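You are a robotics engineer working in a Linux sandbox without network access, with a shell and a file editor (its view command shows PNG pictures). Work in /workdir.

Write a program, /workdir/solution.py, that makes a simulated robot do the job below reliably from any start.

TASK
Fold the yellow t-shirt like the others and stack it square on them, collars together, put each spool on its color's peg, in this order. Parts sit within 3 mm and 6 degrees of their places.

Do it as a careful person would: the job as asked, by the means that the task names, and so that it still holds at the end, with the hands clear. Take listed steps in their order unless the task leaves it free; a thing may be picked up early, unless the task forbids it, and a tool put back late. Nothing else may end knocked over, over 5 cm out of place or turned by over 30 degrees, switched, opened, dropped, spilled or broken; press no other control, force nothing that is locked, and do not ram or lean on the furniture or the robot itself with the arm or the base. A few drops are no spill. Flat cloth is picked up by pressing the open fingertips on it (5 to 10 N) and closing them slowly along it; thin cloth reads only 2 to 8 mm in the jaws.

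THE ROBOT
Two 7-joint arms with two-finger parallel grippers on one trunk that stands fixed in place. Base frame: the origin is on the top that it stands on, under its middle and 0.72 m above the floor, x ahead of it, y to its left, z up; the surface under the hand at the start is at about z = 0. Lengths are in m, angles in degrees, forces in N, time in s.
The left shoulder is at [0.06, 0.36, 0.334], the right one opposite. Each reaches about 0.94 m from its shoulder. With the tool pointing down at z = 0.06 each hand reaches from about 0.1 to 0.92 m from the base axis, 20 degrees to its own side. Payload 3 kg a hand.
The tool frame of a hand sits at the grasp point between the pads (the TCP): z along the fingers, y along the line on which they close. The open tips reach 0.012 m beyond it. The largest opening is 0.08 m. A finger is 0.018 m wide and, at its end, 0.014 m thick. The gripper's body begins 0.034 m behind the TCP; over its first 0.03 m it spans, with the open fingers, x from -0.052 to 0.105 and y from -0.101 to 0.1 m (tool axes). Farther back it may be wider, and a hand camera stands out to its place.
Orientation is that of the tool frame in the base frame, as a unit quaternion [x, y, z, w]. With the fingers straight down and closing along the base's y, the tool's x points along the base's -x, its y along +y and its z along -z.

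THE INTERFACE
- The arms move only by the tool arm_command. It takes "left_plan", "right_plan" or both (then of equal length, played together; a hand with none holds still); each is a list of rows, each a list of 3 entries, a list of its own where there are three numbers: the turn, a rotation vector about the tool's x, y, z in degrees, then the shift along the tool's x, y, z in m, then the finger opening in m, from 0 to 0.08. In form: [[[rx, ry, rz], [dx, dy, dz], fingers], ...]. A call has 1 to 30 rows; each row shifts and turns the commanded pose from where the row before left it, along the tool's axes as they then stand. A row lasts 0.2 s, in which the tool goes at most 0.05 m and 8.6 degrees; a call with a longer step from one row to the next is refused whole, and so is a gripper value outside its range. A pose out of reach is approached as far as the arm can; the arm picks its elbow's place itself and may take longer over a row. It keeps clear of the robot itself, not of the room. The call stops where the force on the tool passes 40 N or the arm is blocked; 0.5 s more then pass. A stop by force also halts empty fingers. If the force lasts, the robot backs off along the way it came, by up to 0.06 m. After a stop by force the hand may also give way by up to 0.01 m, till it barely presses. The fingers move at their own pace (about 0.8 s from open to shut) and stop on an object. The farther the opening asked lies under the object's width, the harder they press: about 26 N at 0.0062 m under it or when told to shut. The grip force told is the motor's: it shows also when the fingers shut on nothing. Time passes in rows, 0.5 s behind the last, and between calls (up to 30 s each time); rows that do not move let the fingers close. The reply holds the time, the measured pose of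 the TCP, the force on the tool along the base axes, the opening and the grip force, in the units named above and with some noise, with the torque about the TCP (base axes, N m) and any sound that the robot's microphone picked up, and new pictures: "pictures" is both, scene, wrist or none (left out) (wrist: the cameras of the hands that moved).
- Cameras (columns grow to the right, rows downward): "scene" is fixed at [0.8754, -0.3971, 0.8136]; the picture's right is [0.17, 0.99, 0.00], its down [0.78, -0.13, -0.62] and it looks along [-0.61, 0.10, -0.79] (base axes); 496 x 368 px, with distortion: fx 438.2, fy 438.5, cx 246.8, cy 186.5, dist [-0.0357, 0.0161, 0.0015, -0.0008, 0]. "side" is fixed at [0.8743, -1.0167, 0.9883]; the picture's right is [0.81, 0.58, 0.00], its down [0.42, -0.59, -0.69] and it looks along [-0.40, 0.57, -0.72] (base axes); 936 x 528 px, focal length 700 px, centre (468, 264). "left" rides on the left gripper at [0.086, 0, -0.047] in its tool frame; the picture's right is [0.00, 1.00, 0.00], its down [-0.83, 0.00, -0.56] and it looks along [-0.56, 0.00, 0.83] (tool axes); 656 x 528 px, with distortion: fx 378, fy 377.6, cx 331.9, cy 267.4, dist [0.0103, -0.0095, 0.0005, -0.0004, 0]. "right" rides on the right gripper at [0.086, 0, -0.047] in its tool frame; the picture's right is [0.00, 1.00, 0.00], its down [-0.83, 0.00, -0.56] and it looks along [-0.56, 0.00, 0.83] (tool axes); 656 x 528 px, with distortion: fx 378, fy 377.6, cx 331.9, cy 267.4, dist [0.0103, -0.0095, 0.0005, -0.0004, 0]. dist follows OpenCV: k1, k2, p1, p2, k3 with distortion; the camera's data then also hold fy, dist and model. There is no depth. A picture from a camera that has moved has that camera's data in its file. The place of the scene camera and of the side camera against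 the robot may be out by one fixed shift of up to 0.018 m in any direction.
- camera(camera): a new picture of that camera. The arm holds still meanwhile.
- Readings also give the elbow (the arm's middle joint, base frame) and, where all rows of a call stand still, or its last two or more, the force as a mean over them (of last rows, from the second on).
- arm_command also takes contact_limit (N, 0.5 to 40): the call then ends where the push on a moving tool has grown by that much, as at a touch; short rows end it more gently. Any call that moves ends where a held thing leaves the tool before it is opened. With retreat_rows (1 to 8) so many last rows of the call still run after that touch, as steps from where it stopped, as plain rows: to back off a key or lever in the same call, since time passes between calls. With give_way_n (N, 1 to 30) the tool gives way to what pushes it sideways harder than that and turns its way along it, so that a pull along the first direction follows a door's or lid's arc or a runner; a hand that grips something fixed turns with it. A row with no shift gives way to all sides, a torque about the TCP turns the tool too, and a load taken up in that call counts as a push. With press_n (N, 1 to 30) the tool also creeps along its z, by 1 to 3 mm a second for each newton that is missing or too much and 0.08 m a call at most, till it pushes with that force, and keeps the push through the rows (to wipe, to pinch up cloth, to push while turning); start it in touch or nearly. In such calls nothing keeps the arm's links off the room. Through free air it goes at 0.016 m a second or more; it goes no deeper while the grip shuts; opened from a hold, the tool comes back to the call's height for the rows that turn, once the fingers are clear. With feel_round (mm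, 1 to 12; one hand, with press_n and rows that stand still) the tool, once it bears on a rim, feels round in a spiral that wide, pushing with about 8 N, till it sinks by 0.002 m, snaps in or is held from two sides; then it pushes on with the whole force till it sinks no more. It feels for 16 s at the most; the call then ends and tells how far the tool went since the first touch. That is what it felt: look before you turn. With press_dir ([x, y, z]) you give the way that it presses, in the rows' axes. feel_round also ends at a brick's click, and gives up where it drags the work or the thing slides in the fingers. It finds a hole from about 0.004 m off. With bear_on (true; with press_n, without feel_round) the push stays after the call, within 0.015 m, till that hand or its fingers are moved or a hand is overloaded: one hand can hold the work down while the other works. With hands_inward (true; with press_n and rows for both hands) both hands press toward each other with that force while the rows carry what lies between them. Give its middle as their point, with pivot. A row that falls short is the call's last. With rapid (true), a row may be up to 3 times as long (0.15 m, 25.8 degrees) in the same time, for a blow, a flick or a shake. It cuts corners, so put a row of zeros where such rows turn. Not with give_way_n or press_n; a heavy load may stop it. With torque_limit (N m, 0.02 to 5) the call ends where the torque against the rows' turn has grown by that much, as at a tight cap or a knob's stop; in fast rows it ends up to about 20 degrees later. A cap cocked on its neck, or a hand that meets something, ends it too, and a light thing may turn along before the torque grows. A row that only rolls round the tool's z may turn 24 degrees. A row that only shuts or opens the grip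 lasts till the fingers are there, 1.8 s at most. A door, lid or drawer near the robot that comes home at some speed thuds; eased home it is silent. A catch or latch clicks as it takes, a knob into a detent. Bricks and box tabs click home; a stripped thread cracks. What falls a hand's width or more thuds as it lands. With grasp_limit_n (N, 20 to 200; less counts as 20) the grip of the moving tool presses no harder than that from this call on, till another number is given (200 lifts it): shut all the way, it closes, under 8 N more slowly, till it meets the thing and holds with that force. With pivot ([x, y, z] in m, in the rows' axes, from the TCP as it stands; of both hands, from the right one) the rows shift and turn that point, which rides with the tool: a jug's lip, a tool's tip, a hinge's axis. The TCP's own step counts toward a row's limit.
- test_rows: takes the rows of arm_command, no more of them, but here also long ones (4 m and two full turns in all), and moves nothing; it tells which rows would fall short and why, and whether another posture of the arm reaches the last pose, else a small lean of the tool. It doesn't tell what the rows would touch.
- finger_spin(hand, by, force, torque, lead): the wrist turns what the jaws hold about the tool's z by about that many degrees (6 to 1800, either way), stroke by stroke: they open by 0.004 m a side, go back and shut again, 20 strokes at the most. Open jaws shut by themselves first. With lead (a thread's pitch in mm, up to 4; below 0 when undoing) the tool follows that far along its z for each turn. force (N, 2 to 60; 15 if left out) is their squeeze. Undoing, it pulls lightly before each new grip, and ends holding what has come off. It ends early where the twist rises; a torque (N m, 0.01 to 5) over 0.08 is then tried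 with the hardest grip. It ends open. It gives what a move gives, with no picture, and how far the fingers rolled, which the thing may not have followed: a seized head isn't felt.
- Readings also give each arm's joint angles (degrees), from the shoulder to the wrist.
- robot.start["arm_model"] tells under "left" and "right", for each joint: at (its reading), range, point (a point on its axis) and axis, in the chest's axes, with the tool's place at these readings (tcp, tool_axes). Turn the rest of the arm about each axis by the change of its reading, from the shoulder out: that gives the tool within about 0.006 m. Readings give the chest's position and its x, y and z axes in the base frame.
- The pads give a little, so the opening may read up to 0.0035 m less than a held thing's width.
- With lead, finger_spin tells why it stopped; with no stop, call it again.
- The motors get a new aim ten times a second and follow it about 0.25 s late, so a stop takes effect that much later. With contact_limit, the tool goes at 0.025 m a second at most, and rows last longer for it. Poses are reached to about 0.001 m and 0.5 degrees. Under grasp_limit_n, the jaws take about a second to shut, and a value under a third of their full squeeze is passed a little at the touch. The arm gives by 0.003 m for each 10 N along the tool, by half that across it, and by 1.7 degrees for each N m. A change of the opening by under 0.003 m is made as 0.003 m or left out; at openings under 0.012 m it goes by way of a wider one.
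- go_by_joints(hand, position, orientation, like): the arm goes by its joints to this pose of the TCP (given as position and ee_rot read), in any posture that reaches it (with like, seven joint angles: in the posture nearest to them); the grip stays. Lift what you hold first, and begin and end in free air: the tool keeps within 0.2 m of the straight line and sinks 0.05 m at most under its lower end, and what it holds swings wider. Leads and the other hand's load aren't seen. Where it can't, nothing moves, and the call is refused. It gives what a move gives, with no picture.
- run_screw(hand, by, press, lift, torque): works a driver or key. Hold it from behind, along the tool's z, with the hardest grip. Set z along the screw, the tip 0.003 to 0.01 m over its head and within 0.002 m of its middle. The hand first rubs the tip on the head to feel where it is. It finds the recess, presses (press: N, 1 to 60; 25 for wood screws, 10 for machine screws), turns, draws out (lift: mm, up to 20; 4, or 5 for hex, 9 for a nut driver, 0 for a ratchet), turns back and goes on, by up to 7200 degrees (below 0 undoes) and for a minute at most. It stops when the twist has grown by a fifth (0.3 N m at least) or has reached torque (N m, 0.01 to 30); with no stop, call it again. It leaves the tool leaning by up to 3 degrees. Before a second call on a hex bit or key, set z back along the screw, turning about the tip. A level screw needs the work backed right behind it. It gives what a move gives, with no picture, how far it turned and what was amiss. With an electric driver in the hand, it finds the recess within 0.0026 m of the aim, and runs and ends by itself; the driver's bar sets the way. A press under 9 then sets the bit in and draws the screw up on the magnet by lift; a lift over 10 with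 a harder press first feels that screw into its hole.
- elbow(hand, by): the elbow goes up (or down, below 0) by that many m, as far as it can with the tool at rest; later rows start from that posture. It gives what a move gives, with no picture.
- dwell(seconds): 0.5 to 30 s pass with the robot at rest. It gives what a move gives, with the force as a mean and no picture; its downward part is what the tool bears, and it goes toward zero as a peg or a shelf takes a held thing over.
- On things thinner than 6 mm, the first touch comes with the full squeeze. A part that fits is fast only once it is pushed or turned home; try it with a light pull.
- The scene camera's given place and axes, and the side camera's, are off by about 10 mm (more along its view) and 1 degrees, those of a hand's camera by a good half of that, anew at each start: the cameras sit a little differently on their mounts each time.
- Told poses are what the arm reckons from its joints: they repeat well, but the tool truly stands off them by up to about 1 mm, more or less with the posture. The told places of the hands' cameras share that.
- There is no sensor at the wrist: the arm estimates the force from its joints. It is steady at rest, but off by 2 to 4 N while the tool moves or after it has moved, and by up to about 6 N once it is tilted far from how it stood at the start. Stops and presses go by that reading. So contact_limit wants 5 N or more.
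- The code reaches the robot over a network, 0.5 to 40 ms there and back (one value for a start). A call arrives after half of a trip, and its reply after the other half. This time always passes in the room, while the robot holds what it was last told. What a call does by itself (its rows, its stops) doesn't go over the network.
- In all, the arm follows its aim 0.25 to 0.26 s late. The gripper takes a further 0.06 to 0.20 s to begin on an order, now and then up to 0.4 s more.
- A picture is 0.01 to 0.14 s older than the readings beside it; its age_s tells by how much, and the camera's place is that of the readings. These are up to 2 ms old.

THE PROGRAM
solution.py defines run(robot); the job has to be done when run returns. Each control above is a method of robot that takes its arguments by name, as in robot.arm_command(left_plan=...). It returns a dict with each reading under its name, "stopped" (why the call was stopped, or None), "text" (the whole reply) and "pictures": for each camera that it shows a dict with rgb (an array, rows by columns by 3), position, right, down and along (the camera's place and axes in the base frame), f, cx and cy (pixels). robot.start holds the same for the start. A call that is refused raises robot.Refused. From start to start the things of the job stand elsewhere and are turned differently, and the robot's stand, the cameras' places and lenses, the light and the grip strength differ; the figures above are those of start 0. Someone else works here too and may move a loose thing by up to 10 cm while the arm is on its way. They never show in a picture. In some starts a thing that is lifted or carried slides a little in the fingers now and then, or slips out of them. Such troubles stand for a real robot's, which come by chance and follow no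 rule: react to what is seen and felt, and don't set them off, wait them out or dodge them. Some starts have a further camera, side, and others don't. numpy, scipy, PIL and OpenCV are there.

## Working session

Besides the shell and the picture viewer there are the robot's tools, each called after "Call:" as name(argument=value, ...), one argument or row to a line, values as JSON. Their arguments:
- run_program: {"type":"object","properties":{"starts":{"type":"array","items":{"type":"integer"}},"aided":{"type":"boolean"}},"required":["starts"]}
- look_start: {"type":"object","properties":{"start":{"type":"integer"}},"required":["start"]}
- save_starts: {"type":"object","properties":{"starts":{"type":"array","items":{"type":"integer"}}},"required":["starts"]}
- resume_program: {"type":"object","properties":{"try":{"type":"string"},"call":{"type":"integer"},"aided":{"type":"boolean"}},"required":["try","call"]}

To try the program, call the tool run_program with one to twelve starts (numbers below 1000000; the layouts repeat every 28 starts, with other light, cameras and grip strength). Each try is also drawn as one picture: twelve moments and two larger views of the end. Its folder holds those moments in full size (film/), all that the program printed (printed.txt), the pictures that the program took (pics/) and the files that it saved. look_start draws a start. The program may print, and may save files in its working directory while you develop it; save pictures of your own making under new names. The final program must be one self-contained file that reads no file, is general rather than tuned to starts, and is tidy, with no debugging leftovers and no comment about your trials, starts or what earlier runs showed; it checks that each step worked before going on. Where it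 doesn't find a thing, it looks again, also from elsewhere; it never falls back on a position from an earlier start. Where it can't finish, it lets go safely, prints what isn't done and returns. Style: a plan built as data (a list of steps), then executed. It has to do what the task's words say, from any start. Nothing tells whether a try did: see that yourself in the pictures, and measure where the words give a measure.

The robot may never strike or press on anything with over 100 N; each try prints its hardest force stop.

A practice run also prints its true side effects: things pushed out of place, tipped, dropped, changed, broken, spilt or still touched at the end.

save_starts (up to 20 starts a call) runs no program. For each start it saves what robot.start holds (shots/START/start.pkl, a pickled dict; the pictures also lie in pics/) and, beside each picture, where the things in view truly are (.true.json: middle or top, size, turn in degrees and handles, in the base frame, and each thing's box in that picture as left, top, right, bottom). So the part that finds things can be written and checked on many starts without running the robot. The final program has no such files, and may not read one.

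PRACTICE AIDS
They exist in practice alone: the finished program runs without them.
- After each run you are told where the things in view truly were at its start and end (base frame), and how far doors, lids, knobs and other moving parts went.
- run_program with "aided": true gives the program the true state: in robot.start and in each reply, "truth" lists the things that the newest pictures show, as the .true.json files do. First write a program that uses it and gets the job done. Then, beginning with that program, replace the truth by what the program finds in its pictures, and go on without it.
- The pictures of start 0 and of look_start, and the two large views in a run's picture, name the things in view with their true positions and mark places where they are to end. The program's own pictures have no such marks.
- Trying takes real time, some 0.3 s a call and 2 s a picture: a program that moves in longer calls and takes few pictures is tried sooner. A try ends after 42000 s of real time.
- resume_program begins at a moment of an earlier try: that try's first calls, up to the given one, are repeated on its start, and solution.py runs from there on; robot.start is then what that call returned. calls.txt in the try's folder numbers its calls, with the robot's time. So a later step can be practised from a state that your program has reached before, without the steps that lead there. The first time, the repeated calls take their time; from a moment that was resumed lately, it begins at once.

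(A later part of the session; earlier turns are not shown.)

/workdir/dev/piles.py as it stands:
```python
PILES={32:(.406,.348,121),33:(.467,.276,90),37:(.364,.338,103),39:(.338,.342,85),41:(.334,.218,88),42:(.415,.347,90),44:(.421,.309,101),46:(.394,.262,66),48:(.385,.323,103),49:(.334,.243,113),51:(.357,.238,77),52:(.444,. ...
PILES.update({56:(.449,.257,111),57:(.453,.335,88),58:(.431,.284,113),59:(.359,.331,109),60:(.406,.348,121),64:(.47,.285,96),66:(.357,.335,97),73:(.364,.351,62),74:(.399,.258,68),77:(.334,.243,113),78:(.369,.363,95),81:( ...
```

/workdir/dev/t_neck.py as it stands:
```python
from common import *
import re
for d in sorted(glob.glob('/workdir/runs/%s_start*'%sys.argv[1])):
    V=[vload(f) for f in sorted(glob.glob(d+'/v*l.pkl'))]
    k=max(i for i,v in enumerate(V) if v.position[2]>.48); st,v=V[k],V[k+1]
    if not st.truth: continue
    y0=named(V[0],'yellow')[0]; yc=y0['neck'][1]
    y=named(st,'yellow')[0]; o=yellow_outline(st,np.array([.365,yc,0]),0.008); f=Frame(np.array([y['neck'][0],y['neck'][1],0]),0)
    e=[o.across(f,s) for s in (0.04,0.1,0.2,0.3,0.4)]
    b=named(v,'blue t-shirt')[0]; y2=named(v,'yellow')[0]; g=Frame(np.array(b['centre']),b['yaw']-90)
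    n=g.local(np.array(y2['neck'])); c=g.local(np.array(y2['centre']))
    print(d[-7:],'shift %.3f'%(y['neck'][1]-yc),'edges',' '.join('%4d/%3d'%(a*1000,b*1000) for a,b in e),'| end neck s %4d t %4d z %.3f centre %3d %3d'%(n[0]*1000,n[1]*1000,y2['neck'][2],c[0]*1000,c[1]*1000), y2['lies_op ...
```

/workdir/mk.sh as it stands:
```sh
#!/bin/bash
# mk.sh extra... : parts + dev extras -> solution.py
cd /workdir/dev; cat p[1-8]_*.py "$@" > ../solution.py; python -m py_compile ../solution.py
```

```bash
cd /workdir; cat dev/p7_spools.py
```

```text
# ---------------------------------------------------------------- spools

RIGHT_SHOULDER = np.array([0.06, -0.36, 0.334])
SPOOL_PITCH = 30.0          # leaning the fingers back lets the right hand reach the pegs close to its shoulder
SPOOL_OPENING = 0.044
FLOORS = (0.0, BOARD_HEIGHT)
GRIP_DEPTH = 0.007          # the TCP's depth under a standing spool's top
SAFE_HEIGHT = 0.085         # of the TCP: below it the hand goes down only by feel
CARRY_HEIGHT = 0.113        # of the TCP: a carried spool's foot then clears the spools on the pegs
TIPPING_PITCHES = (-24.0, 62.0)     # a lying spool that is taken at the first stands on its foot at the second


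def box(*spans):
    """Points throughout a box, close enough together that nothing 0.02 thick fits between them."""
    return np.array(list(itertools.product(*(np.linspace(a, b, math.ceil((b - a) / 0.012) + 1) for a, b in spans))))


HAND_SHAPE = np.vstack([box((-0.024, 0.024), (-0.1, 0.1), (-0.1, -0.034)),          # the body, in the tool frame
                        box((-0.052, -0.03), (-0.021, 0.021), (-0.09, -0.045)),     # the box on its back
                        box((0.065, 0.105), (-0.022, 0.022), (-0.07, -0.034)),      # the camera
                        box((-0.045, 0.045), (-0.09, 0.045), (-0.15, -0.105))])     # the wrist


def bearing(point):
    """The heading of a point from the right shoulder."""
    return math.degrees(math.atan2(point[1] - RIGHT_SHOULDER[1], point[0] - RIGHT_SHOULDER[0]))


def board_middle(job):
    return np.mean([peg.foot for peg in job.pegs], axis=0)


def off_board(job, points):
    """How far points lie outside the board, which reaches a margin beyond its outer pegs."""
    centre, size, angle = cv2.minAreaRect(np.float32([peg.foot[:2] for peg in job.pegs]))
    return (np.abs(Frame(np.array(centre), angle).local(points)) - np.divide(size, 2)).max(axis=-1) - BOARD_MARGIN


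def floor_at(job, point):
    """The height of what lies under a point: the board or the table."""
    return BOARD_HEIGHT if off_board(job, point) < 0.004 else 0.0


def free_spot(job):
    """A clear place on the table for a spool, where the shirt lay."""
    spots = [at_height(job.middle + [x, y, 0], 0) for x in (0.05, 0.12) for y in (-0.04, 0.04, 0.12)]
    return max(spots, key=lambda spot: min([0.16] + [distance(spot, spool.middle) for spool in job.spools.values()]))


def measure_pegs(job):
    """Find the pegs; look from one place after another till there is one for each spool in view."""
    def overview(view):
        pegs = find_pegs(view, beside)
        if not pegs:
            raise NotSeen("no peg is in view")
        return pegs, len(spool_tops(view, beside, 0.0))

    rig, beside = job.rig, job.middle + [-0.05, -0.38, 0]
    rig.move({"left": [REST["left"]]})
    pegs, spools = rig.search("right", lookouts(beside, 0.4), overview)
    centre = np.mean([peg.foot for peg in pegs], axis=0)
    for pose in lookouts(centre, 0.27):
        rig.attempt({"right": [pose]})
        pegs = max(find_pegs(rig.look("right"), centre), pegs, key=len)
        if len(pegs) >= spools:
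            break
    job.pegs = sorted(pegs, key=lambda peg: peg.foot[0])


def follow_board(job, view):
    """The board is loose: move the pegs to where the view shows it now. Returns the empty pegs that it shows."""
    found, shown = find_pegs(view, board_middle(job)), {}
    for peg in job.pegs:
        unlike = [np.linalg.norm(tint(other.colour) - tint(peg.colour)) for other in found]
        if not peg.filled and min(unlike, default=1) < 0.35:
            shown[peg] = found[np.argmin(unlike)].foot
    if shown:
        was, now = np.array([peg.foot for peg in shown]), np.array(list(shown.values()))
        a, b = ((points - points.mean(axis=0)) @ [1, 1j, 0] for points in (was, now))
        turn = Rotation.from_rotvec(np.angle(np.vdot(a, b)) * UP)
        for peg in job.pegs:
            peg.foot = shown.get(peg, now.mean(axis=0) + turn.apply(peg.foot - was.mean(axis=0)))
    return shown


def standing_tops(job, view, centre, size=(0.6, 1.0)):
    """The tops of all upright spools in a view: on the table, on the board and on the pegs."""
    return [top for floor in FLOORS for top in spool_tops(view, centre, floor, size) if floor_at(job, top) == floor]


def loose_spools(job, view, centre, size=(0.6, 1.0), lying=False):
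    """The spools in a view that stand off the pegs, or those that lie."""
    tops = standing_tops(job, view, centre, size)
    if not lying:
        return [Spool(top - SPOOL_HEIGHT / 2 * UP) for top in tops
                if all(distance(top, peg.foot) > 0.012 for peg in job.pegs)]
    tops += [peg.foot + SPOOL_HEIGHT * UP for peg in job.pegs if peg.filled]
    return [spool for floor in FLOORS for spool in lying_spools(view, centre, floor, size, palest(job.pegs), tops)
            if floor_at(job, spool.middle) == floor]


def confirmed(sightings):
    """The spools that were sighted more than once in the same place."""
    spools = []
    for first, second in itertools.combinations(sightings, 2):
        if (distance(first.middle, second.middle) < (0.005 if first.angle is None else 0.012)
                and all(distance(first.middle, spool.middle) > 0.025 for spool in spools)):
            spools.append(first)
    return spools


def review_board(job):
    """Find the board again, and see which pegs bear a spool."""
    def find(view):
        shown = follow_board(job, view)
        tops = spool_tops(view, board_middle(job), BOARD_HEIGHT)
        if not shown and not tops:
            raise NotSeen("the board is not in view")
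        for peg in job.pegs:
            peg.filled |= peg not in shown and any(distance(top, peg.foot) < 0.008 for top in tops)

    job.rig.move({"left": [REST["left"]]})
    job.rig.search("right", lookouts(board_middle(job) + [0.02, 0, 0], 0.33), find)


def survey(job):
    """Find the loose spools, and tell by their thread which peg each belongs to."""
    review_board(job)
    rig, area = job.rig, at_height(board_middle(job), 0.02) + [0.17, 0, 0]
    wanted, centre = sum(not peg.filled for peg in job.pegs), area + [-0.11, 0.2, 0]
    poses = [overlooking(area + [0.02, 0, 0], 0.46)]
    poses += [aimed_at(area + [0.01, 0, 0], 0.38, down(0, 28, roll)) for roll in (30, -30)]
    poses += [overlooking(area + [x, y, 0], 0.38) for x, y in
              ((-0.1, -0.08), (-0.14, 0.08), (0, 0.26), (-0.16, 0.32), (-0.14, 0.46), (0, 0.5))]
    views, upright, lying = [], [], []
    job.spools = {}
    for pose in poses:
        if len(job.spools) == wanted:
            break
        rig.attempt({"right": [pose]})
        views.append(rig.look("right"))
        upright += loose_spools(job, views[-1], centre)
        if len(views) >= 3:
            spools = confirmed(upright)
            if len(spools) < wanted:
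                lying += [loose_spools(job, view, centre, lying=True) for view in views[len(lying):]]
                spools += confirmed(sum(lying, []))
            threads = {spool: np.concatenate([spool.thread(view, spools) for view in views]) for spool in spools}
            spools = [spool for spool in spools if len(threads[spool]) > 100]
            matches = match_colours([np.median(threads[spool], axis=0) for spool in spools], job.pegs)
            job.spools = {peg: spools[index] for peg, index in matches.items()}


def clearance(job, pose, spools):
    """How near the hand at that pose comes to the table, the board, a peg or one of the spools."""
    fingers = [(x, side * (pose.opening / 2 + y), z) for x in (-0.009, 0, 0.009) for side in (-1, 1)
               for y, z in ((0, TIP), (0.007, TIP), (0.014, TIP), (0, -0.006), (0.015, -0.006), (0.026, -0.025))]
    points = pose.position + pose.rotation.apply(np.vstack([fingers, HAND_SHAPE]))
    posts = [(peg.foot + SPOOL_HEIGHT * UP, SPOOL_RADIUS) if peg.filled else (at_height(peg.foot, PEG_HEIGHT), 0.011)
             for peg in job.pegs]
    posts += [(spool.top + along * heading(spool.angle or 0), SPOOL_RADIUS) for spool in spools
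              for along in ([0] if spool.angle is None else [-0.012, 0.012])]
    gaps = [np.maximum(np.linalg.norm((points - top)[:, :2], axis=1) - radius, points[:, 2] - top[2])
            for top, radius in posts]
    return np.min(gaps + [points[:, 2], np.maximum(off_board(job, points), points[:, 2] - BOARD_HEIGHT)])


def alike(first, second):
    return (np.linalg.norm(first.position - second.position) < 0.008
            and (first.rotation.inv() * second.rotation).magnitude() < math.radians(17))


def best_pose(job, poses, enough):
    """Of the poses that the hand can come down to, the first with enough room round it, else the roomiest."""
    poses = [pose for pose in poses if not any(alike(pose, missed) for missed in job.missed_grips)]
    room = [min(clearance(job, pose, job.spools.values()), enough) for pose in poses]
    for index in np.argsort(np.negative(room), kind="stable")[:40]:
        if room[index] > 0 and job.rig.can_follow({"right": [lifted(poses[index], 0.13), poses[index]]}):
            return poses[index]
    raise Blocked("the hand has no room there, or cannot reach it")


def upright_grips(position):
    """The poses that hold a standing spool at a position, the least turned first."""
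    yaws = sorted(range(-100, 101, 10), key=lambda yaw: abs(yaw + 21))
    return [Pose(position, down(yaw, SPOOL_PITCH), SPOOL_OPENING) for yaw in yaws if abs(yaw - bearing(position)) < 100]


def check_grip(rig):
    if rig.pose("right").opening < 0.02:
        raise StepFailed("the spool is not in the fingers")


def grasp(job, grip, spool):
    """Come down on a spool, grip it and lift it; returns where its middle is in the tool frame."""
    rig = job.rig
    trouble = (rig.attempt({"right": [lifted(grip, SAFE_HEIGHT)]})
               or rig.attempt({"right": [grip]}, step=0.002, contact_limit=10))
    if trouble:
        job.missed_grips.append(grip)
        raise StepFailed(trouble)
    rig.move({"right": [Pose(opening=grip.opening - 0.01), Pose(opening=0.0), Pose()]})
    check_grip(rig)
    hand = rig.pose("right")
    rig.move({"right": [Pose(at_height(hand.position, CARRY_HEIGHT))]}, step=0.03)
    return hand.rotation.inv().apply(spool.middle - hand.position) * [1, 0, 1]


def carry_to(rig, point, rotations):
    """Carry the held spool over a point, keeping well out from the shoulder, and turn it through the rotations."""
    here, height = rig.pose("right").position, CARRY_HEIGHT + 0.01
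    outward = max(0.0, 0.35 - distance(here, RIGHT_SHOULDER)) * heading(bearing(here))
    path = [Pose(at_height(here, height)), Pose(at_height(here + outward, height))]
    rig.move({"right": path + [Pose(at_height(point, height), rotation) for rotation in rotations]}, step=0.03)
    check_grip(rig)


def set_down(rig, z):
    """Lower the held spool till it touches, the TCP to z at most; let it go and draw the hand back."""
    rig.attempt({"right": [Pose(at_height(rig.pose("right").position, z))]}, contact_limit=7)
    hand = rig.pose("right")
    back = hand.position - 0.03 * hand.rotation.apply([0, 0, 1])
    rig.move({"right": [Pose(opening=hand.opening + 0.014), Pose(), Pose(), Pose(), Pose(back), Pose(back + 0.1 * UP),
                        Pose(rotation=down(0, SPOOL_PITCH))]}, step=0.03)


def lying_grips(spool):
    """The poses that take a lying spool: those that can tip it up, and others, across it or by its ends."""
    def turned(turns):
        facing = bearing(spool.middle)
        offsets = [(spool.angle + turn - facing + 180) % 360 - 180 for turn in turns]
        return [facing + offset for offset in sorted(offsets, key=abs) if abs(offset) < 105]

    place, rolls = spool.middle + 0.006 * UP, (0, 12, -12, 22, -22)
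    tipping = [Pose(place - 0.009 * heading(yaw), down(yaw, TIPPING_PITCHES[0], roll), SPOOL_OPENING)
               for roll in rolls[:3] for yaw in turned((0, 180))]
    across = [Pose(place + along * heading(yaw), down(yaw, pitch, roll), 0.04)
              for along in (0, 0.012, -0.012, 0.018, -0.018) for roll in rolls for pitch in (0, 20, -20, 35)
              for yaw in turned((0, 180))]
    ends = [Pose(place + along * heading(yaw), down(yaw, pitch), 0.054) for along in (0, 0.005, -0.005)
            for pitch in (0, 20, -20, 35) for yaw in turned((90, -90))]
    return tipping, across + ends


def move_lying_spool(job, peg):
    """Take a lying spool to a free spot; stand it up there if there was room for a grip that allows it."""
    def nearest(view):
        near = loose_spools(job, view, rough.middle, (0.1, 0.1), lying=True)
        if not near:
            raise NotSeen("the lying spool is no longer where it was")
        return min(near, key=lambda spool: distance(spool.middle, rough.middle))

    rig, rough = job.rig, job.spools.pop(peg)
    views = lookouts(rough.middle, 0.25)
    rig.unwind("right", views[0])
    spool = rig.search("right", views, nearest)
    tipping, others = lying_grips(spool)
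    grip, spot = best_pose(job, tipping + others, 0.003), free_spot(job)
    rig.move({"right": [lifted(grip, 0.13)]})
    hold = grasp(job, grip, spool)
    if any(grip is pose for pose in tipping):
        moved = Spool(at_height(spot, SPOOL_HEIGHT / 2))
        rotations = [down(bearing(spot), pitch) for pitch in (0, TIPPING_PITCHES[1])]
    else:
        turn = bearing(spot) - bearing(spool.middle)
        moved = Spool(at_height(spot, SPOOL_RADIUS), spool.angle + turn)
        rotations = [Rotation.from_rotvec(turn * UP, degrees=True) * grip.rotation]
    goal = moved.middle - rotations[-1].apply(hold)
    carry_to(rig, goal, rotations)
    set_down(rig, goal[2] - 0.003)
    job.spools[peg] = moved


def pick_spool(job, peg):
    """Grip the peg's standing spool and lift it; returns where its middle is in the tool frame."""
    rig, expected = job.rig, job.spools.pop(peg)
    grip = best_pose(job, upright_grips(expected.top - GRIP_DEPTH * UP), 0.008)
    rig.move({"right": [lifted(grip, 0.13), lifted(grip, SAFE_HEIGHT)]})
    seen = loose_spools(job, rig.look("right"), expected.middle, (0.2, 0.2))
    seen.sort(key=lambda spool: distance(spool.middle, expected.middle))
    if not seen or distance(seen[0].middle, expected.middle) > 0.018:
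        raise NotSeen("the spool no longer stands where it did")
    grip.position = seen[0].top - GRIP_DEPTH * UP
    if clearance(job, grip, seen[1:]) < 0:
        raise StepFailed("another spool has come in the way")
    return grasp(job, grip, seen[0])


def seat_spool(job, peg, hold):
    """Bring the held spool over its peg from the board's front, lower it home and let go."""
    rig = job.rig
    seat = replace(best_pose(job, upright_grips(peg.foot + (SPOOL_HEIGHT - GRIP_DEPTH) * UP), 0.008), opening=None)
    front = np.array([max(other.foot[0] for other in job.pegs) + 0.07, peg.foot[1], CARRY_HEIGHT])
    aside = at_height(peg.foot - 0.03 * seat.rotation.apply([1, 0, 0]), CARRY_HEIGHT)
    rig.move({"right": [Pose(front, seat.rotation), Pose(aside)]}, step=0.025)
    if peg not in follow_board(job, rig.look("right")) or distance(peg.foot, seat.position) > 0.02:
        raise NotSeen("the peg is no longer where it was")
    check_grip(rig)
    seat.position = peg.foot + SPOOL_HEIGHT / 2 * UP - seat.rotation.apply(hold)
    rig.move({"right": [raised(seat, 0.055), raised(seat, 0.046)]}, step=0.02)
    rig.attempt({"right": [raised(seat, 0.003)]}, contact_limit=6)
    for width in (2, 5):
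        if rig.pose("right").position[2] > seat.position[2] + 0.02:
            rig.attempt({"right": [Pose()] * 10}, press_n=8, feel_round=width,
                        press_dir=seat.rotation.inv().apply(-UP).tolist())
    if rig.pose("right").position[2] > seat.position[2] + 0.02:
        raise StepFailed("the spool does not go on the peg")
    rig.move({"right": [Pose(opening=0.04), Pose(), rig.shifted("right", 0.06 * UP)]}, step=0.03)
    tops = spool_tops(rig.look("right"), peg.foot, BOARD_HEIGHT, (0.06, 0.06))
    if not any(distance(top, peg.foot) < 0.012 for top in tops):
        raise StepFailed("the spool does not sit on the peg")
    peg.filled = True


def put_on_peg(job, peg):
    if peg not in job.spools:
        survey(job)
    if peg.filled:
        return
    if peg not in job.spools:
        raise Blocked("the spool is nowhere to be seen")
    for _ in range(2):
        if job.spools[peg].angle is not None:
            move_lying_spool(job, peg)
    if job.spools[peg].angle is not None:
        raise StepFailed("the spool could not be stood up")
    seat_spool(job, peg, pick_spool(job, peg))


def put_spool_away(job):
    """After a failure: set a spool that is still held down on the table, and forget where the spools were."""
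    rig, spot, hand = job.rig, free_spot(job), job.rig.pose("right")
    job.spools = {}
    if rig.asked["right"] < 0.02 < hand.opening:
        turn = Rotation.from_rotvec((bearing(spot) - bearing(hand.position)) * UP, degrees=True)
        rig.attempt({"right": [Pose(at_height(hand.position, 0.18))]})
        rig.unwind("right", Pose(at_height(spot, 0.18), turn * hand.rotation))
        set_down(rig, SPOOL_RADIUS)
    rest_hands(job)
```

```bash
cd /workdir; ./mk.sh dbg2.py
```

```text
(no output)
```

Call:
run_program(
  starts=[140,144,145,146,147,149,152,154,155,157,162,166],
  aided=true,
)

```text
start 140: the program ran to its end; ended at 366 s after 242 calls; force stops 0; side effects: none; picture: runs/035_start140/film.png
truly, at the start (base frame, m): yellow t-shirt middle [0.356, -0.155, 0.002], its own corners (two of the hem, then the upper outer ends) [[0.587, 0.012, 0.002], [0.588, -0.321, 0.002], [0.241, -0.407, 0.003], [0.241, 0.097, 0.003]], the middle of its top edge [0.153, -0.155, 0.002], 100% lying open; red darning spool middle [0.464, -0.394, 0.022], turned 51.0 degrees; green darning spool middle [0.381, -0.367, 0.022], turned 131.0 degrees; white darning spool middle [0.436, -0.514, 0.022], turned 121.0 degrees; blue darning spool middle [0.53, -0.477, 0.022], turned -44.0 degrees; orange darning spool middle [0.394, -0.683, 0.022], turned -78.0 degrees; purple darning spool middle [0.517, -0.661, 0.022], turned -88.0 degrees; spool peg board middle [0.28, -0.54, 0.029], turned 90.0 degrees; folded blue t-shirt middle [0.449, 0.257, 0.031], turned 111.0 degrees
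truly, at the end (base frame, m): yellow t-shirt middle [0.45, 0.262, 0.054], its own corners (two of the hem, then the upper outer ends) [[0.363, 0.187, 0.046], [0.333, 0.274, 0.053], [0.416, 0.204, 0.052], [0.395, 0.29, 0.057]], the middle of its top edge [0.35, 0.225, 0.057], 27% lying open; red darning spool middle [0.246, -0.593, 0.044], turned 30.0 degrees; green darning spool middle [0.247, -0.539, 0.044], turned 111.0 degrees; white darning spool middle [0.246, -0.485, 0.044], turned 99.0 degrees; blue darning spool middle [0.311, -0.593, 0.044], turned -63.0 degrees; orange darning spool middle [0.312, -0.54, 0.044], turned -98.0 degrees; purple darning spool middle [0.313, -0.485, 0.044], turned -109.0 degrees; folded blue t-shirt middle [0.449, 0.257, 0.031], turned 111.0 degrees; folded green t-shirt middle [0.446, 0.264, 0.01], turned 109.0 degrees; spool peg board middle [0.279, -0.539, 0.029], turned 89.0 degrees

start 144: the program ran to its end; ended at 541 s after 334 calls; force stops 1, the hardest at 48 N; side effects: none; picture: runs/035_start144/film.png
truly, at the start (base frame, m): yellow t-shirt middle [0.356, -0.055, 0.002], its own corners (two of the hem, then the upper outer ends) [[0.587, 0.112, 0.002], [0.588, -0.221, 0.002], [0.241, -0.307, 0.003], [0.241, 0.197, 0.003]], the middle of its top edge [0.153, -0.055, 0.002], 100% lying open; red darning spool middle [0.297, -0.572, 0.022], turned -10.0 degrees; green darning spool middle [0.414, -0.278, 0.022], turned -115.0 degrees; white darning spool middle [0.458, -0.509, 0.022], turned -118.0 degrees; blue darning spool middle [0.414, -0.39, 0.022], turned -59.0 degrees; orange darning spool middle [0.388, -0.496, 0.022], turned -176.0 degrees; purple darning spool middle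 [0.583, -0.278, 0.022], turned -47.0 degrees; spool peg board middle [0.28, -0.44, 0.029], turned 90.0 degrees
truly, at the end (base frame, m): yellow t-shirt middle [0.435, 0.359, 0.054], its own corners (two of the hem, then the upper outer ends) [[0.376, 0.254, 0.049], [0.33, 0.31, 0.052], [0.43, 0.296, 0.054], [0.384, 0.382, 0.055]], the middle of its top edge [0.355, 0.29, 0.055], 27% lying open; red darning spool middle [0.244, -0.481, 0.044], turned -29.0 degrees; green darning spool middle [0.239, -0.427, 0.044], turned -138.0 degrees; white darning spool middle [0.234, -0.373, 0.044], turned -84.0 degrees; blue darning spool middle [0.309, -0.476, 0.044], turned -79.0 degrees; orange darning spool middle [0.304, -0.422, 0.044], turned 173.0 degrees; purple darning spool middle [0.3, -0.368, 0.044], turned -67.0 degrees; folded blue t-shirt middle [0.406, 0.348, 0.031], turned 121.0 degrees; folded green t-shirt middle [0.403, 0.36, 0.01], turned 118.0 degrees; spool peg board middle [0.271, -0.425, 0.029], turned 95.0 degrees
fold the shirt's left side in, attempt 1: stopped in row 3 (left hand): the force on the tool passed its limit at 48 N (the readings are from after the stop); the commanded pose is now the measured one
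have the shirt square on the pile, attempt 1: the folded shirt is not square on the pile
put the white spool on its peg, attempt 1: stopped in row 3 (right hand): the held thing left the tool; the commanded pose is now the measured one
put the white spool on its peg, attempt 2: the spool does not sit on the peg
Not done: have the shirt square on the pile

start 145: the program ran to its end; ended at 345 s after 241 calls; force stops 0; side effects: none; picture: runs/035_start145/film.png
truly, at the start (base frame, m): yellow t-shirt middle [0.356, -0.055, 0.002], its own corners (two of the hem, then the upper outer ends) [[0.587, 0.112, 0.002], [0.588, -0.221, 0.002], [0.241, -0.307, 0.003], [0.241, 0.197, 0.003]], the middle of its top edge [0.153, -0.055, 0.002], 100% lying open; red darning spool middle [0.582, -0.36, 0.022], turned -160.0 degrees; green darning spool middle [0.494, -0.487, 0.022], turned -3.0 degrees; white darning spool middle [0.466, -0.373, 0.022], turned -101.0 degrees; blue darning spool middle [0.398, -0.324, 0.022], turned 62.0 degrees; orange darning spool middle [0.425, -0.447, 0.022], turned -74.0 degrees; purple darning spool middle [0.559, -0.502, 0.022], turned -155.0 degrees; spool peg board middle [0.28, -0.44, 0.029], turned 90.0 degrees; folded blue t-shirt middle [0.467, 0.276, 0.031], turned 90.0 degrees; folded green t-shirt middle [0.468, 0.285, 0.01], turned 87.0 degrees
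truly, at the end (base frame, m): yellow t-shirt middle [0.475, 0.275, 0.054], its own corners (two of the hem, then the upper outer ends) [[0.362, 0.239, 0.05], [0.356, 0.304, 0.047], [0.444, 0.211, 0.051], [0.45, 0.333, 0.055]], the middle of its top edge [0.368, 0.27, 0.053], 26% lying open; red darning spool middle [0.246, -0.495, 0.044], turned 180.0 degrees; green darning spool middle [0.246, -0.441, 0.044], turned 6.0 degrees; white darning spool middle [0.247, -0.387, 0.044], turned -122.0 degrees; blue darning spool middle [0.313, -0.495, 0.044], turned 42.0 degrees; orange darning spool middle [0.313, -0.441, 0.044], turned -94.0 degrees; purple darning spool middle [0.313, -0.386, 0.044], turned -176.0 degrees; folded blue t-shirt middle [0.467, 0.276, 0.031], turned 90.0 degrees; folded green t-shirt middle [0.468, 0.285, 0.01], turned 87.0 degrees; spool peg board middle [0.28, -0.441, 0.029], turned 90.0 degrees

start 146: the program ran to its end; ended at 341 s after 239 calls; force stops 0; side effects: none; picture: runs/035_start146/film.png
truly, at the start (base frame, m): yellow t-shirt middle [0.356, -0.055, 0.002], its own corners (two of the hem, then the upper outer ends) [[0.587, 0.112, 0.002], [0.587, -0.221, 0.002], [0.241, -0.307, 0.003], [0.241, 0.197, 0.003]], the middle of its top edge [0.153, -0.055, 0.002], 100% lying open; red darning spool middle [0.575, -0.46, 0.022], turned -130.0 degrees; green darning spool middle [0.458, -0.45, 0.022], turned -130.0 degrees; white darning spool middle [0.422, -0.385, 0.022], turned 105.0 degrees; blue darning spool middle [0.539, -0.327, 0.022], turned -28.0 degrees; orange darning spool middle [0.37, -0.312, 0.022], turned 102.0 degrees; purple darning spool middle [0.428, -0.515, 0.022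], turned -59.0 degrees; spool peg board middle [0.28, -0.44, 0.029], turned 90.0 degrees
truly, at the end (base frame, m): yellow t-shirt middle [0.454, 0.332, 0.054], its own corners (two of the hem, then the upper outer ends) [[0.34, 0.289, 0.042], [0.346, 0.373, 0.047], [0.391, 0.298, 0.054], [0.423, 0.377, 0.059]], the middle of its top edge [0.351, 0.309, 0.052], 27% lying open; red darning spool middle [0.247, -0.493, 0.044], turned -159.0 degrees; green darning spool middle [0.247, -0.441, 0.044], turned -159.0 degrees; white darning spool middle [0.247, -0.386, 0.044], turned 95.0 degrees; blue darning spool middle [0.312, -0.494, 0.044], turned -57.0 degrees; orange darning spool middle [0.313, -0.441, 0.044], turned 72.0 degrees; purple darning spool middle [0.313, -0.386, 0.044], turned -67.0 degrees; folded blue t-shirt middle [0.459, 0.333, 0.031], turned 88.0 degrees; folded green t-shirt middle [0.461, 0.344, 0.01], turned 86.0 degrees; spool peg board middle [0.28, -0.44, 0.029], turned 90.0 degrees

start 147: the program ran to its end; ended at 333 s after 239 calls; force stops 0; side effects: none; picture: runs/035_start147/film.png
truly, at the start (base frame, m): yellow t-shirt middle [0.356, -0.055, 0.002], its own corners (two of the hem, then the upper outer ends) [[0.587, 0.112, 0.002], [0.588, -0.221, 0.002], [0.241, -0.307, 0.003], [0.241, 0.197, 0.003]], the middle of its top edge [0.153, -0.055, 0.002], 100% lying open; red darning spool middle [0.484, -0.45, 0.022], turned -91.0 degrees; green darning spool middle [0.412, -0.264, 0.022], turned -41.0 degrees; white darning spool middle [0.421, -0.439, 0.022], turned -98.0 degrees; blue darning spool middle [0.547, -0.445, 0.022], turned 169.0 degrees; orange darning spool middle [0.468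, -0.344, 0.022], turned -42.0 degrees; purple darning spool middle [0.365, -0.324, 0.022], turned 84.0 degrees; spool peg board middle [0.28, -0.44, 0.029], turned 90.0 degrees
truly, at the end (base frame, m): yellow t-shirt middle [0.374, 0.352, 0.055], its own corners (two of the hem, then the upper outer ends) [[0.285, 0.33, 0.049], [0.275, 0.422, 0.044], [0.323, 0.309, 0.056], [0.32, 0.405, 0.059]], the middle of its top edge [0.268, 0.369, 0.046], 27% lying open; red darning spool middle [0.247, -0.495, 0.044], turned -101.0 degrees; green darning spool middle [0.246, -0.442, 0.044], turned -71.0 degrees; white darning spool middle [0.246, -0.388, 0.044], turned -75.0 degrees; blue darning spool middle [0.312, -0.495, 0.044], turned 139.0 degrees; orange darning spool middle [0.312, -0.441, 0.044], turned -62.0 degrees; purple darning spool middle [0.312, -0.387, 0.044], turned 54.0 degrees; folded blue t-shirt middle [0.377, 0.352, 0.031], turned 82.0 degrees; folded green t-shirt middle [0.38, 0.366, 0.01], turned 79.0 degrees; spool peg board middle [0.279, -0.441, 0.029], turned 90.0 degrees

start 149: the program ran to its end; ended at 680 s after 416 calls; force stops 0; side effects: none; picture: runs/035_start149/film.png
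truly, at the start (base frame, m): yellow t-shirt middle [0.356, -0.055, 0.002], its own corners (two of the hem, then the upper outer ends) [[0.587, 0.112, 0.002], [0.587, -0.221, 0.002], [0.241, -0.307, 0.003], [0.241, 0.197, 0.003]], the middle of its top edge [0.153, -0.055, 0.002], 100% lying open; red darning spool middle [0.531, -0.457, 0.022], turned 122.0 degrees; green darning spool middle [0.439, -0.272, 0.022], turned 99.0 degrees; white darning spool middle [0.406, -0.59, 0.022], turned 104.0 degrees; blue darning spool middle [0.431, -0.38, 0.022], turned 109.0 degrees; orange darning spool middle [0.428, -0.437, 0.022], turned 84.0 degrees; purple darning spool middle [0.552, -0.337, 0.022], turned -179.0 degrees; spool peg board middle [0.28, -0.44, 0.029], turned 90.0 degrees
truly, at the end (base frame, m): yellow t-shirt middle [0.375, 0.337, 0.053], its own corners (two of the hem, then the upper outer ends) [[0.273, 0.275, 0.052], [0.246, 0.337, 0.051], [0.342, 0.287, 0.05], [0.324, 0.361, 0.055]], the middle of its top edge [0.283, 0.305, 0.053], 29% lying open; red darning spool middle [0.242, -0.495, 0.044], turned 101.0 degrees; green darning spool middle [0.244, -0.441, 0.044], turned 94.0 degrees; white darning spool middle [0.245, -0.388, 0.044], turned 89.0 degrees; blue darning spool middle [0.307, -0.497, 0.044], turned 110.0 degrees; orange darning spool middle [0.308, -0.443, 0.044], turned 64.0 degrees; purple darning spool middle [0.31, -0.389, 0.044], turned 161.0 degrees; folded blue t-shirt middle [0.364, 0.338, 0.031], turned 103.0 degrees; folded green t-shirt middle [0.362, 0.34, 0.01], turned 100.0 degrees; spool peg board middle [0.276, -0.442, 0.029], turned 89.0 degrees
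put the green spool on its peg, attempt 1: stopped in row 3 (right hand): the held thing left the tool; the commanded pose is now the measured one
put the green spool on its peg, attempt 2: stopped in row 10 (right hand): the held thing left the tool; the commanded pose is now the measured one
put the green spool on its peg, attempt 3: stopped in row 6 (right hand): the held thing left the tool; the commanded pose is now the measured one
put the green spool on its peg, attempt 4: stopped in row 3 (right hand): the held thing left the tool; the commanded pose is now the measured one

start 152: the program ran to its end; ended at 427 s after 266 calls; force stops 0; side effects: none; picture: runs/035_start152/film.png
truly, at the start (base frame, m): yellow t-shirt middle [0.356, -0.055, 0.002], its own corners (two of the hem, then the upper outer ends) [[0.587, 0.112, 0.002], [0.588, -0.221, 0.002], [0.241, -0.307, 0.003], [0.241, 0.197, 0.003]], the middle of its top edge [0.153, -0.055, 0.002], 100% lying open; red darning spool middle [0.557, -0.48, 0.022], turned 179.0 degrees; green darning spool middle [0.458, -0.442, 0.022], turned -170.0 degrees; white darning spool middle [0.479, -0.521, 0.022], turned -15.0 degrees; blue darning spool middle [0.48, -0.267, 0.022], turned -65.0 degrees; orange darning spool middle [0.42, -0.347, 0.022], turned 89.0 degrees; purple darning spool middle [0.559, -0.359, 0.022], turned 70.0 degrees; spool peg board middle [0.28, -0.44, 0.029], turned 90.0 degrees
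truly, at the end (base frame, m): yellow t-shirt middle [0.466, 0.329, 0.055], its own corners (two of the hem, then the upper outer ends) [[0.367, 0.261, 0.053], [0.343, 0.347, 0.045], [0.438, 0.266, 0.051], [0.426, 0.376, 0.057]], the middle of its top edge [0.369, 0.291, 0.056], 26% lying open; red darning spool middle [0.245, -0.489, 0.044], turned 146.0 degrees; green darning spool middle [0.246, -0.435, 0.044], turned 159.0 degrees; white darning spool middle [0.247, -0.381, 0.044], turned -28.0 degrees; blue darning spool middle [0.311, -0.491, 0.044], turned -95.0 degrees; orange darning spool middle [0.311, -0.437, 0.044], turned 56.0 degrees; purple darning spool middle [0.312, -0.383, 0.044], turned 63.0 degrees; folded blue t-shirt middle [0.454, 0.329, 0.031], turned 100.0 degrees; folded green t-shirt middle [0.452, 0.332, 0.01], turned 97.0 degrees; spool peg board middle [0.278, -0.436, 0.029], turned 89.0 degrees
put the purple spool on its peg, attempt 1: the spool no longer stands where it did

start 154: the program ran to its end; ended at 486 s after 326 calls; force stops 0; side effects: none; picture: runs/035_start154/film.png
truly, at the start (base frame, m): yellow t-shirt middle [0.356, -0.055, 0.002], its own corners (two of the hem, then the upper outer ends) [[0.587, 0.112, 0.002], [0.588, -0.221, 0.002], [0.241, -0.307, 0.003], [0.241, 0.197, 0.003]], the middle of its top edge [0.153, -0.055, 0.002], 100% lying open; red darning spool middle [0.388, -0.525, 0.022], turned 164.0 degrees; green darning spool middle [0.451, -0.409, 0.022], turned 172.0 degrees; white darning spool middle [0.488, -0.315, 0.022], turned 30.0 degrees; blue darning spool middle [0.408, -0.294, 0.022], turned 128.0 degrees; orange darning spool middle [0.545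, -0.293, 0.022], turned -7.0 degrees; purple darning spool middle [0.519, -0.427, 0.022], turned -46.0 degrees; spool peg board middle [0.28, -0.44, 0.029], turned 90.0 degrees
truly, at the end (base frame, m): yellow t-shirt middle [0.428, 0.346, 0.054], its own corners (two of the hem, then the upper outer ends) [[0.317, 0.302, 0.049], [0.305, 0.368, 0.047], [0.39, 0.29, 0.052], [0.402, 0.408, 0.057]], the middle of its top edge [0.326, 0.335, 0.054], 26% lying open; red darning spool middle [0.247, -0.492, 0.044], turned 135.0 degrees; green darning spool middle [0.248, -0.438, 0.044], turned -178.0 degrees; white darning spool middle [0.247, -0.385, 0.044], turned -137.0 degrees; blue darning spool middle [0.314, -0.492, 0.044], turned 98.0 degrees; orange darning spool middle [0.313, -0.438, 0.044], turned -37.0 degrees; purple darning spool middle [0.313, -0.384, 0.044], turned -58.0 degrees; folded blue t-shirt middle [0.415, 0.347, 0.031], turned 90.0 degrees; folded green t-shirt middle [0.416, 0.356, 0.01], turned 88.0 degrees; spool peg board middle [0.28, -0.438, 0.029], turned 90.0 degrees
put the white spool on its peg, attempt 1: the spool no longer stands where it did
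put the white spool on its peg, attempt 2: stopped in row 3 (right hand): the held thing left the tool; the commanded pose is now the measured one

start 155: the program ran to its end; ended at 358 s after 240 calls; force stops 0; side effects: none; picture: runs/035_start155/film.png
truly, at the start (base frame, m): yellow t-shirt middle [0.356, -0.155, 0.002], its own corners (two of the hem, then the upper outer ends) [[0.587, 0.012, 0.002], [0.588, -0.321, 0.002], [0.241, -0.407, 0.003], [0.241, 0.097, 0.003]], the middle of its top edge [0.153, -0.155, 0.002], 100% lying open; red darning spool middle [0.486, -0.37, 0.022], turned 142.0 degrees; green darning spool middle [0.326, -0.42, 0.022], turned 4.0 degrees; white darning spool middle [0.55, -0.446, 0.022], turned 31.0 degrees; blue darning spool middle [0.47, -0.508, 0.022], turned -37.0 degrees; orange darning spool middle [0.414, -0.446, 0.022], turned 161.0 degrees; purple darning spool middle [0.442, -0.577, 0.022], turned -105.0 degrees; spool peg board middle [0.28, -0.54, 0.029], turned 90.0 degrees
truly, at the end (base frame, m): yellow t-shirt middle [0.467, 0.252, 0.055], its own corners (two of the hem, then the upper outer ends) [[0.394, 0.204, 0.057], [0.338, 0.304, 0.052], [0.425, 0.217, 0.048], [0.42, 0.285, 0.053]], the middle of its top edge [0.37, 0.23, 0.053], 28% lying open; red darning spool middle [0.248, -0.598, 0.044], turned 115.0 degrees; green darning spool middle [0.247, -0.544, 0.044], turned -93.0 degrees; white darning spool middle [0.245, -0.49, 0.044], turned 22.0 degrees; blue darning spool middle [0.314, -0.595, 0.044], turned -66.0 degrees; orange darning spool middle [0.312, -0.541, 0.044], turned 121.0 degrees; purple darning spool middle [0.311, -0.487, 0.044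], turned -115.0 degrees; folded blue t-shirt middle [0.46, 0.248, 0.031], turned 101.0 degrees; folded green t-shirt middle [0.458, 0.25, 0.01], turned 98.0 degrees; spool peg board middle [0.279, -0.542, 0.029], turned 92.0 degrees

start 157: the program ran to its end; ended at 414 s after 265 calls; force stops 1, the hardest at 40 N; side effects: none; picture: runs/035_start157/film.png
truly, at the start (base frame, m): yellow t-shirt middle [0.356, -0.055, 0.002], its own corners (two of the hem, then the upper outer ends) [[0.587, 0.112, 0.002], [0.588, -0.221, 0.002], [0.241, -0.307, 0.003], [0.241, 0.197, 0.003]], the middle of its top edge [0.153, -0.055, 0.002], 100% lying open; red darning spool middle [0.392, -0.458, 0.022], turned 2.0 degrees; green darning spool middle [0.481, -0.455, 0.022], turned -79.0 degrees; white darning spool middle [0.386, -0.561, 0.022], turned 172.0 degrees; blue darning spool middle [0.499, -0.315, 0.022], turned 135.0 degrees; orange darning spool middle [0.549, -0.424, 0.022], turned 45.0 degrees; purple darning spool middle [0.4, -0.345, 0.022], turned -14.0 degrees; spool peg board middle [0.28, -0.44, 0.029], turned 90.0 degrees
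truly, at the end (base frame, m): yellow t-shirt middle [0.369, 0.351, 0.055], its own corners (two of the hem, then the upper outer ends) [[0.252, 0.364, 0.049], [0.294, 0.44, 0.069], [0.314, 0.336, 0.051], [0.357, 0.413, 0.064]], the middle of its top edge [0.288, 0.412, 0.066], 27% lying open; red darning spool middle [0.245, -0.496, 0.044], turned -29.0 degrees; green darning spool middle [0.244, -0.442, 0.044], turned -109.0 degrees; white darning spool middle [0.244, -0.388, 0.044], turned 163.0 degrees; blue darning spool middle [0.311, -0.495, 0.044], turned 106.0 degrees; orange darning spool middle [0.31, -0.441, 0.044], turned 15.0 degrees; purple darning spool middle [0.309, -0.387, 0.044], turned -22.0 degrees; folded blue t-shirt middle [0.364, 0.351, 0.031], turned 62.0 degrees; folded green t-shirt middle [0.37, 0.353, 0.01], turned 60.0 degrees; spool peg board middle [0.277, -0.442, 0.029], turned 91.0 degrees
put the green spool on its peg, attempt 1: the spool no longer stands where it did

start 162: the program ran to its end; ended at 359 s after 242 calls; force stops 0; side effects: none; picture: runs/035_start162/film.png
truly, at the start (base frame, m): yellow t-shirt middle [0.356, -0.055, 0.002], its own corners (two of the hem, then the upper outer ends) [[0.587, 0.112, 0.002], [0.588, -0.221, 0.002], [0.241, -0.307, 0.003], [0.241, 0.197, 0.003]], the middle of its top edge [0.153, -0.055, 0.002], 100% lying open; red darning spool middle [0.431, -0.301, 0.022], turned 9.0 degrees; green darning spool middle [0.442, -0.44, 0.022], turned -98.0 degrees; white darning spool middle [0.412, -0.356, 0.022], turned 70.0 degrees; blue darning spool middle [0.5, -0.467, 0.022], turned 35.0 degrees; orange darning spool middle [0.535, -0.376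, 0.022], turned 108.0 degrees; purple darning spool middle [0.545, -0.301, 0.022], turned -79.0 degrees; spool peg board middle [0.28, -0.44, 0.029], turned 90.0 degrees
truly, at the end (base frame, m): yellow t-shirt middle [0.383, 0.363, 0.054], its own corners (two of the hem, then the upper outer ends) [[0.273, 0.311, 0.048], [0.262, 0.381, 0.047], [0.35, 0.324, 0.056], [0.355, 0.425, 0.059]], the middle of its top edge [0.286, 0.341, 0.05], 26% lying open; red darning spool middle [0.242, -0.498, 0.044], turned -23.0 degrees; green darning spool middle [0.244, -0.444, 0.044], turned -169.0 degrees; white darning spool middle [0.245, -0.39, 0.044], turned 19.0 degrees; blue darning spool middle [0.307, -0.5, 0.044], turned 4.0 degrees; orange darning spool middle [0.309, -0.445, 0.044], turned 84.0 degrees; purple darning spool middle [0.31, -0.392, 0.044], turned -90.0 degrees; folded blue t-shirt middle [0.369, 0.363, 0.031], turned 95.0 degrees; folded green t-shirt middle [0.367, 0.369, 0.01], turned 92.0 degrees; spool peg board middle [0.276, -0.445, 0.029], turned 88.0 degrees

start 166: the program ran to its end; ended at 353 s after 243 calls; force stops 0; side effects: none; picture: runs/035_start166/film.png
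truly, at the start (base frame, m): yellow t-shirt middle [0.356, -0.055, 0.002], its own corners (two of the hem, then the upper outer ends) [[0.587, 0.112, 0.002], [0.588, -0.221, 0.002], [0.241, -0.307, 0.003], [0.241, 0.197, 0.003]], the middle of its top edge [0.153, -0.055, 0.002], 100% lying open; red darning spool middle [0.393, -0.362, 0.022], turned -29.0 degrees; green darning spool middle [0.446, -0.349, 0.022], turned -1.0 degrees; white darning spool middle [0.406, -0.428, 0.022], turned 130.0 degrees; blue darning spool middle [0.54, -0.279, 0.022], turned 87.0 degrees; orange darning spool middle [0.475, -0.252, 0.022], turned -171.0 degrees; purple darning spool middle [0.528, -0.484, 0.022], turned 44.0 degrees; spool peg board middle [0.28, -0.44, 0.029], turned 90.0 degrees
truly, at the end (base frame, m): yellow t-shirt middle [0.429, 0.323, 0.054], its own corners (two of the hem, then the upper outer ends) [[0.312, 0.337, 0.051], [0.326, 0.395, 0.055], [0.372, 0.29, 0.051], [0.409, 0.376, 0.057]], the middle of its top edge [0.333, 0.346, 0.06], 26% lying open; red darning spool middle [0.247, -0.496, 0.044], turned -60.0 degrees; green darning spool middle [0.247, -0.441, 0.044], turned -32.0 degrees; white darning spool middle [0.248, -0.388, 0.044], turned 120.0 degrees; blue darning spool middle [0.314, -0.495, 0.044], turned 56.0 degrees; orange darning spool middle [0.313, -0.441, 0.044], turned -160.0 degrees; purple darning spool middle [0.313, -0.388, 0.044], turned 35.0 degrees; folded blue t-shirt middle [0.417, 0.331, 0.031], turned 68.0 degrees; folded green t-shirt middle [0.423, 0.335, 0.01], turned 66.0 degrees; spool peg board middle [0.28, -0.442, 0.029], turned 90.0 degrees
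```

```bash
cd /workdir; cd dev; cat t_pk2.py; python t_pk2.py 035; python t_neck.py 035; python t_f3.py 035
```

```text
# t_pk2.py RUN [starts]: strip before, packet after (unaided runs; pile from the layout's saved truth)
from common import *
import re
sys.path.insert(0,'/workdir')
import json
from piles import PILES
def pile_of(s,L):
    if s in PILES: x,y,a=PILES[s]; return Frame(np.array([x,y,0]),a-90)
    m=re.search(r'#PILE.*?array\(\[([^\]]*)\]\), angle=(?:np.float64\()?([-\d.]+)',L); return Frame(np.array(eval(m.group(1))),float(m.group(2)))
run=sys.argv[1]; S=list(map(int,sys.argv[2:])) or sorted(int(d.split('start')[1]) for d in glob.glob(f'/workdir/runs/{run}_start*')); ims=[]
for s in S:
    d=f'/workdir/runs/{run}_start{s}'; V=[vload(f) for f in sorted(glob.glob(d+'/v*l.pkl'))]
    f=pile_of(s,open(d+'/log.txt').read()); k=max(i for i,v in enumerate(V) if v.position[2]>.48); st=V[k]; v=V[k+1]
    ss,tt=np.mgrid[-150:160:1,-140:140:1]*.001
    im=v.sample(f.point(ss[...,None],tt[...,None],0.058))[0].copy()
    P=lambda s_,t_:(int((t_+.14)/.001),int((s_+.15)/.001))
    cv2.rectangle(im,P(-.1145,-.0945),P(.1145,.0945),(255,0,0),1); cv2.putText(im,str(s),(5,20),0,.7,(255,255,255),2)
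    o=yellow_outline(v,f.origin,.058,(.5,.5)); lo,hi=o.bounds(f)
    c=yellow_outline(st,np.array([.365,-.05,0])).centre
    sp=Plan(st,[.365,c[1]],(.496,.224),.004,.0016).rgb
    ims.append(np.hstack([sp,im]))
    L=open(d+'/log.txt').read(); st_log=L[L.index('#STEP lay'):L.index('#STEP have')] if '#STEP have' in L else ''
    gaps=re.findall(r'gap=(0\.00\d+)',st_log)
    print(s,'s %.3f %.3f t %.3f %.3f'%(lo[0]+.1145,hi[0]-.1145,lo[1]+.0945,hi[1]-.0945),'w',[round(float(np.ptp(o.across(f,x))),3) for x in(-.06,0,.08)],[g[4:] for g in gaps])
while len(ims)%4: ims.append(0*ims[0])
cv2.imwrite('../pics/a.png',np.vstack([np.hstack(ims[i:i+4]) for i in range(0,len(ims),4)])[...,::-1])
140 s -0.005 -0.009 t 0.001 0.012 w [0.196, 0.182, 0.17] ['77', '76', '77', '76', '76', '76', '76', '76', '74', '76']
144 s 0.020 0.019 t -0.015 -0.004 w [0.19, 0.189, 0.17] ['81', '76', '81', '73', '78', '73', '76', '73', '76', '70']
145 s 0.003 -0.005 t 0.004 -0.001 w [0.181, 0.173, 0.164] ['76', '73', '76', '73', '76', '71', '76', '71', '76', '71']
146 s -0.012 -0.020 t -0.011 0.000 w [0.195, 0.182, 0.171] ['94', '75', '86', '75', '86', '73', '86', '73', '86', '73', '86']
147 s -0.010 -0.013 t -0.005 0.005 w [0.194, 0.179, 0.167] ['72', '68', '68', '68', '68', '68', '68', '68', '68', '68']
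149 s -0.001 -0.000 t -0.011 0.002 w [0.202, 0.192, 0.171] ['86', '83', '86', '83', '83', '83', '83', '79', '79', '79']
152 s 0.002 -0.003 t -0.006 -0.005 w [0.188, 0.181, 0.162] ['72', '85', '72', '85', '70', '83', '70', '82', '70', '81']
154 s 0.006 -0.006 t -0.002 -0.000 w [0.19, 0.18, 0.164] ['89', '92', '86', '92', '86', '89', '86', '89', '84', '89']
155 s 0.005 -0.007 t -0.004 0.016 w [0.209, 0.197, 0.174] ['84', '87', '84', '87', '81', '84', '78', '84', '78', '81']
157 s -0.000 -0.007 t 0.004 0.004 w [0.188, 0.184, 0.169] ['88', '72', '88', '70', '84', '70', '84', '70', '84', '70']
162 s 0.010 -0.001 t 0.001 -0.003 w [0.184, 0.179, 0.166] ['94', '94', '82', '92', '80', '92', '78', '90', '78', '88', '77']
166 s 0.006 -0.003 t -0.009 -0.001 w [0.197, 0.185, 0.166] ['88', '84', '88', '84', '84', '80', '84', '80', '80', '80']
tart140 shift 0.052 edges  -84/ 87  -85/ 88  -88/ 89  -89/ 90  -87/ 88 | end neck s -103 t    5 z 0.057 centre   2   4 0.27
tart144 shift 0.048 edges  -74/ 96  -81/ 98  -82/ 98  -84/ 97  -79/ 95 | end neck s  -73 t  -23 z 0.055 centre  30  -5 0.27
tart145 shift 0.045 edges  -69/ 97  -74/100  -75/103  -78/102  -76/ 97 | end neck s  -99 t   -6 z 0.053 centre   7  -1 0.26
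tart146 shift 0.045 edges  -76/ 93  -80/ 94  -88/ 91  -93/ 86  -96/ 81 | end neck s -107 t  -27 z 0.052 centre  -4  -1 0.27
tart147 shift 0.051 edges  -80/ 89  -82/ 89  -83/ 89  -90/ 89  -95/ 86 | end neck s -110 t    1 z 0.046 centre  -2   0 0.27
tart149 shift 0.045 edges  -79/ 95  -81/ 97  -83/ 97  -84/ 96  -82/ 92 | end neck s  -86 t  -13 z 0.053 centre  10  -3 0.29
tart152 shift 0.046 edges  -73/ 96  -75/ 97  -78/ 95  -86/ 91  -90/ 85 | end neck s  -90 t  -22 z 0.056 centre  11  -2 0.26
tart154 shift 0.052 edges  -72/ 94  -73/ 96  -75/ 97  -79/ 95  -76/ 91 | end neck s  -88 t  -11 z 0.054 centre  13  -1 0.26
tart155 shift 0.037 edges  -79/ 94  -81/ 95  -84/ 94  -89/ 92  -92/ 89 | end neck s  -91 t    0 z 0.053 centre   7   2 0.28
tart157 shift 0.046 edges  -77/ 93  -79/ 95  -80/ 95  -84/ 94  -83/ 92 | end neck s  -95 t   18 z 0.066 centre   4   2 0.27
tart162 shift 0.045 edges  -73/ 95  -72/ 97  -75/ 97  -80/ 96  -71/ 92 | end neck s  -84 t  -14 z 0.050 centre  13  -1 0.26
tart166 shift 0.048 edges  -80/ 94  -80/ 95  -82/ 93  -84/ 92  -78/ 89 | end neck s  -83 t  -17 z 0.060 centre  14  -2 0.26
149 depth  46 gap 4.3   edge  81  81  80  77  72 slid 4
144 depth  46 gap 3.9   edge  80  81  80  78  73 slid 6
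157 depth  46 gap 3.8   edge  79  79  78  76  71 slid 5
145 depth  46 gap 4.4   edge  78  79  78  78  73 slid 5
140 depth  45 gap 3.6   edge  84  83  82  79  71 slid 4
152 depth  45 gap 3.1   edge  79  79  79  79  76 slid 7
155 depth  45 gap 3.6   edge  79  79  77  76  74 slid 5
154 depth  45 gap 3.2   edge  78  78  77  77  70 slid 6
147 depth  45 gap 3.6   edge  79  80  78  78  72 slid 6
166 depth  44 gap 3.8   edge  79  79  78  78  74 slid 6
162 depth  44 gap 3.7   edge  77  77  77  77  73 slid 6
146 depth  43 gap 3.4   edge  77  78  76  77  75 slid 4
```

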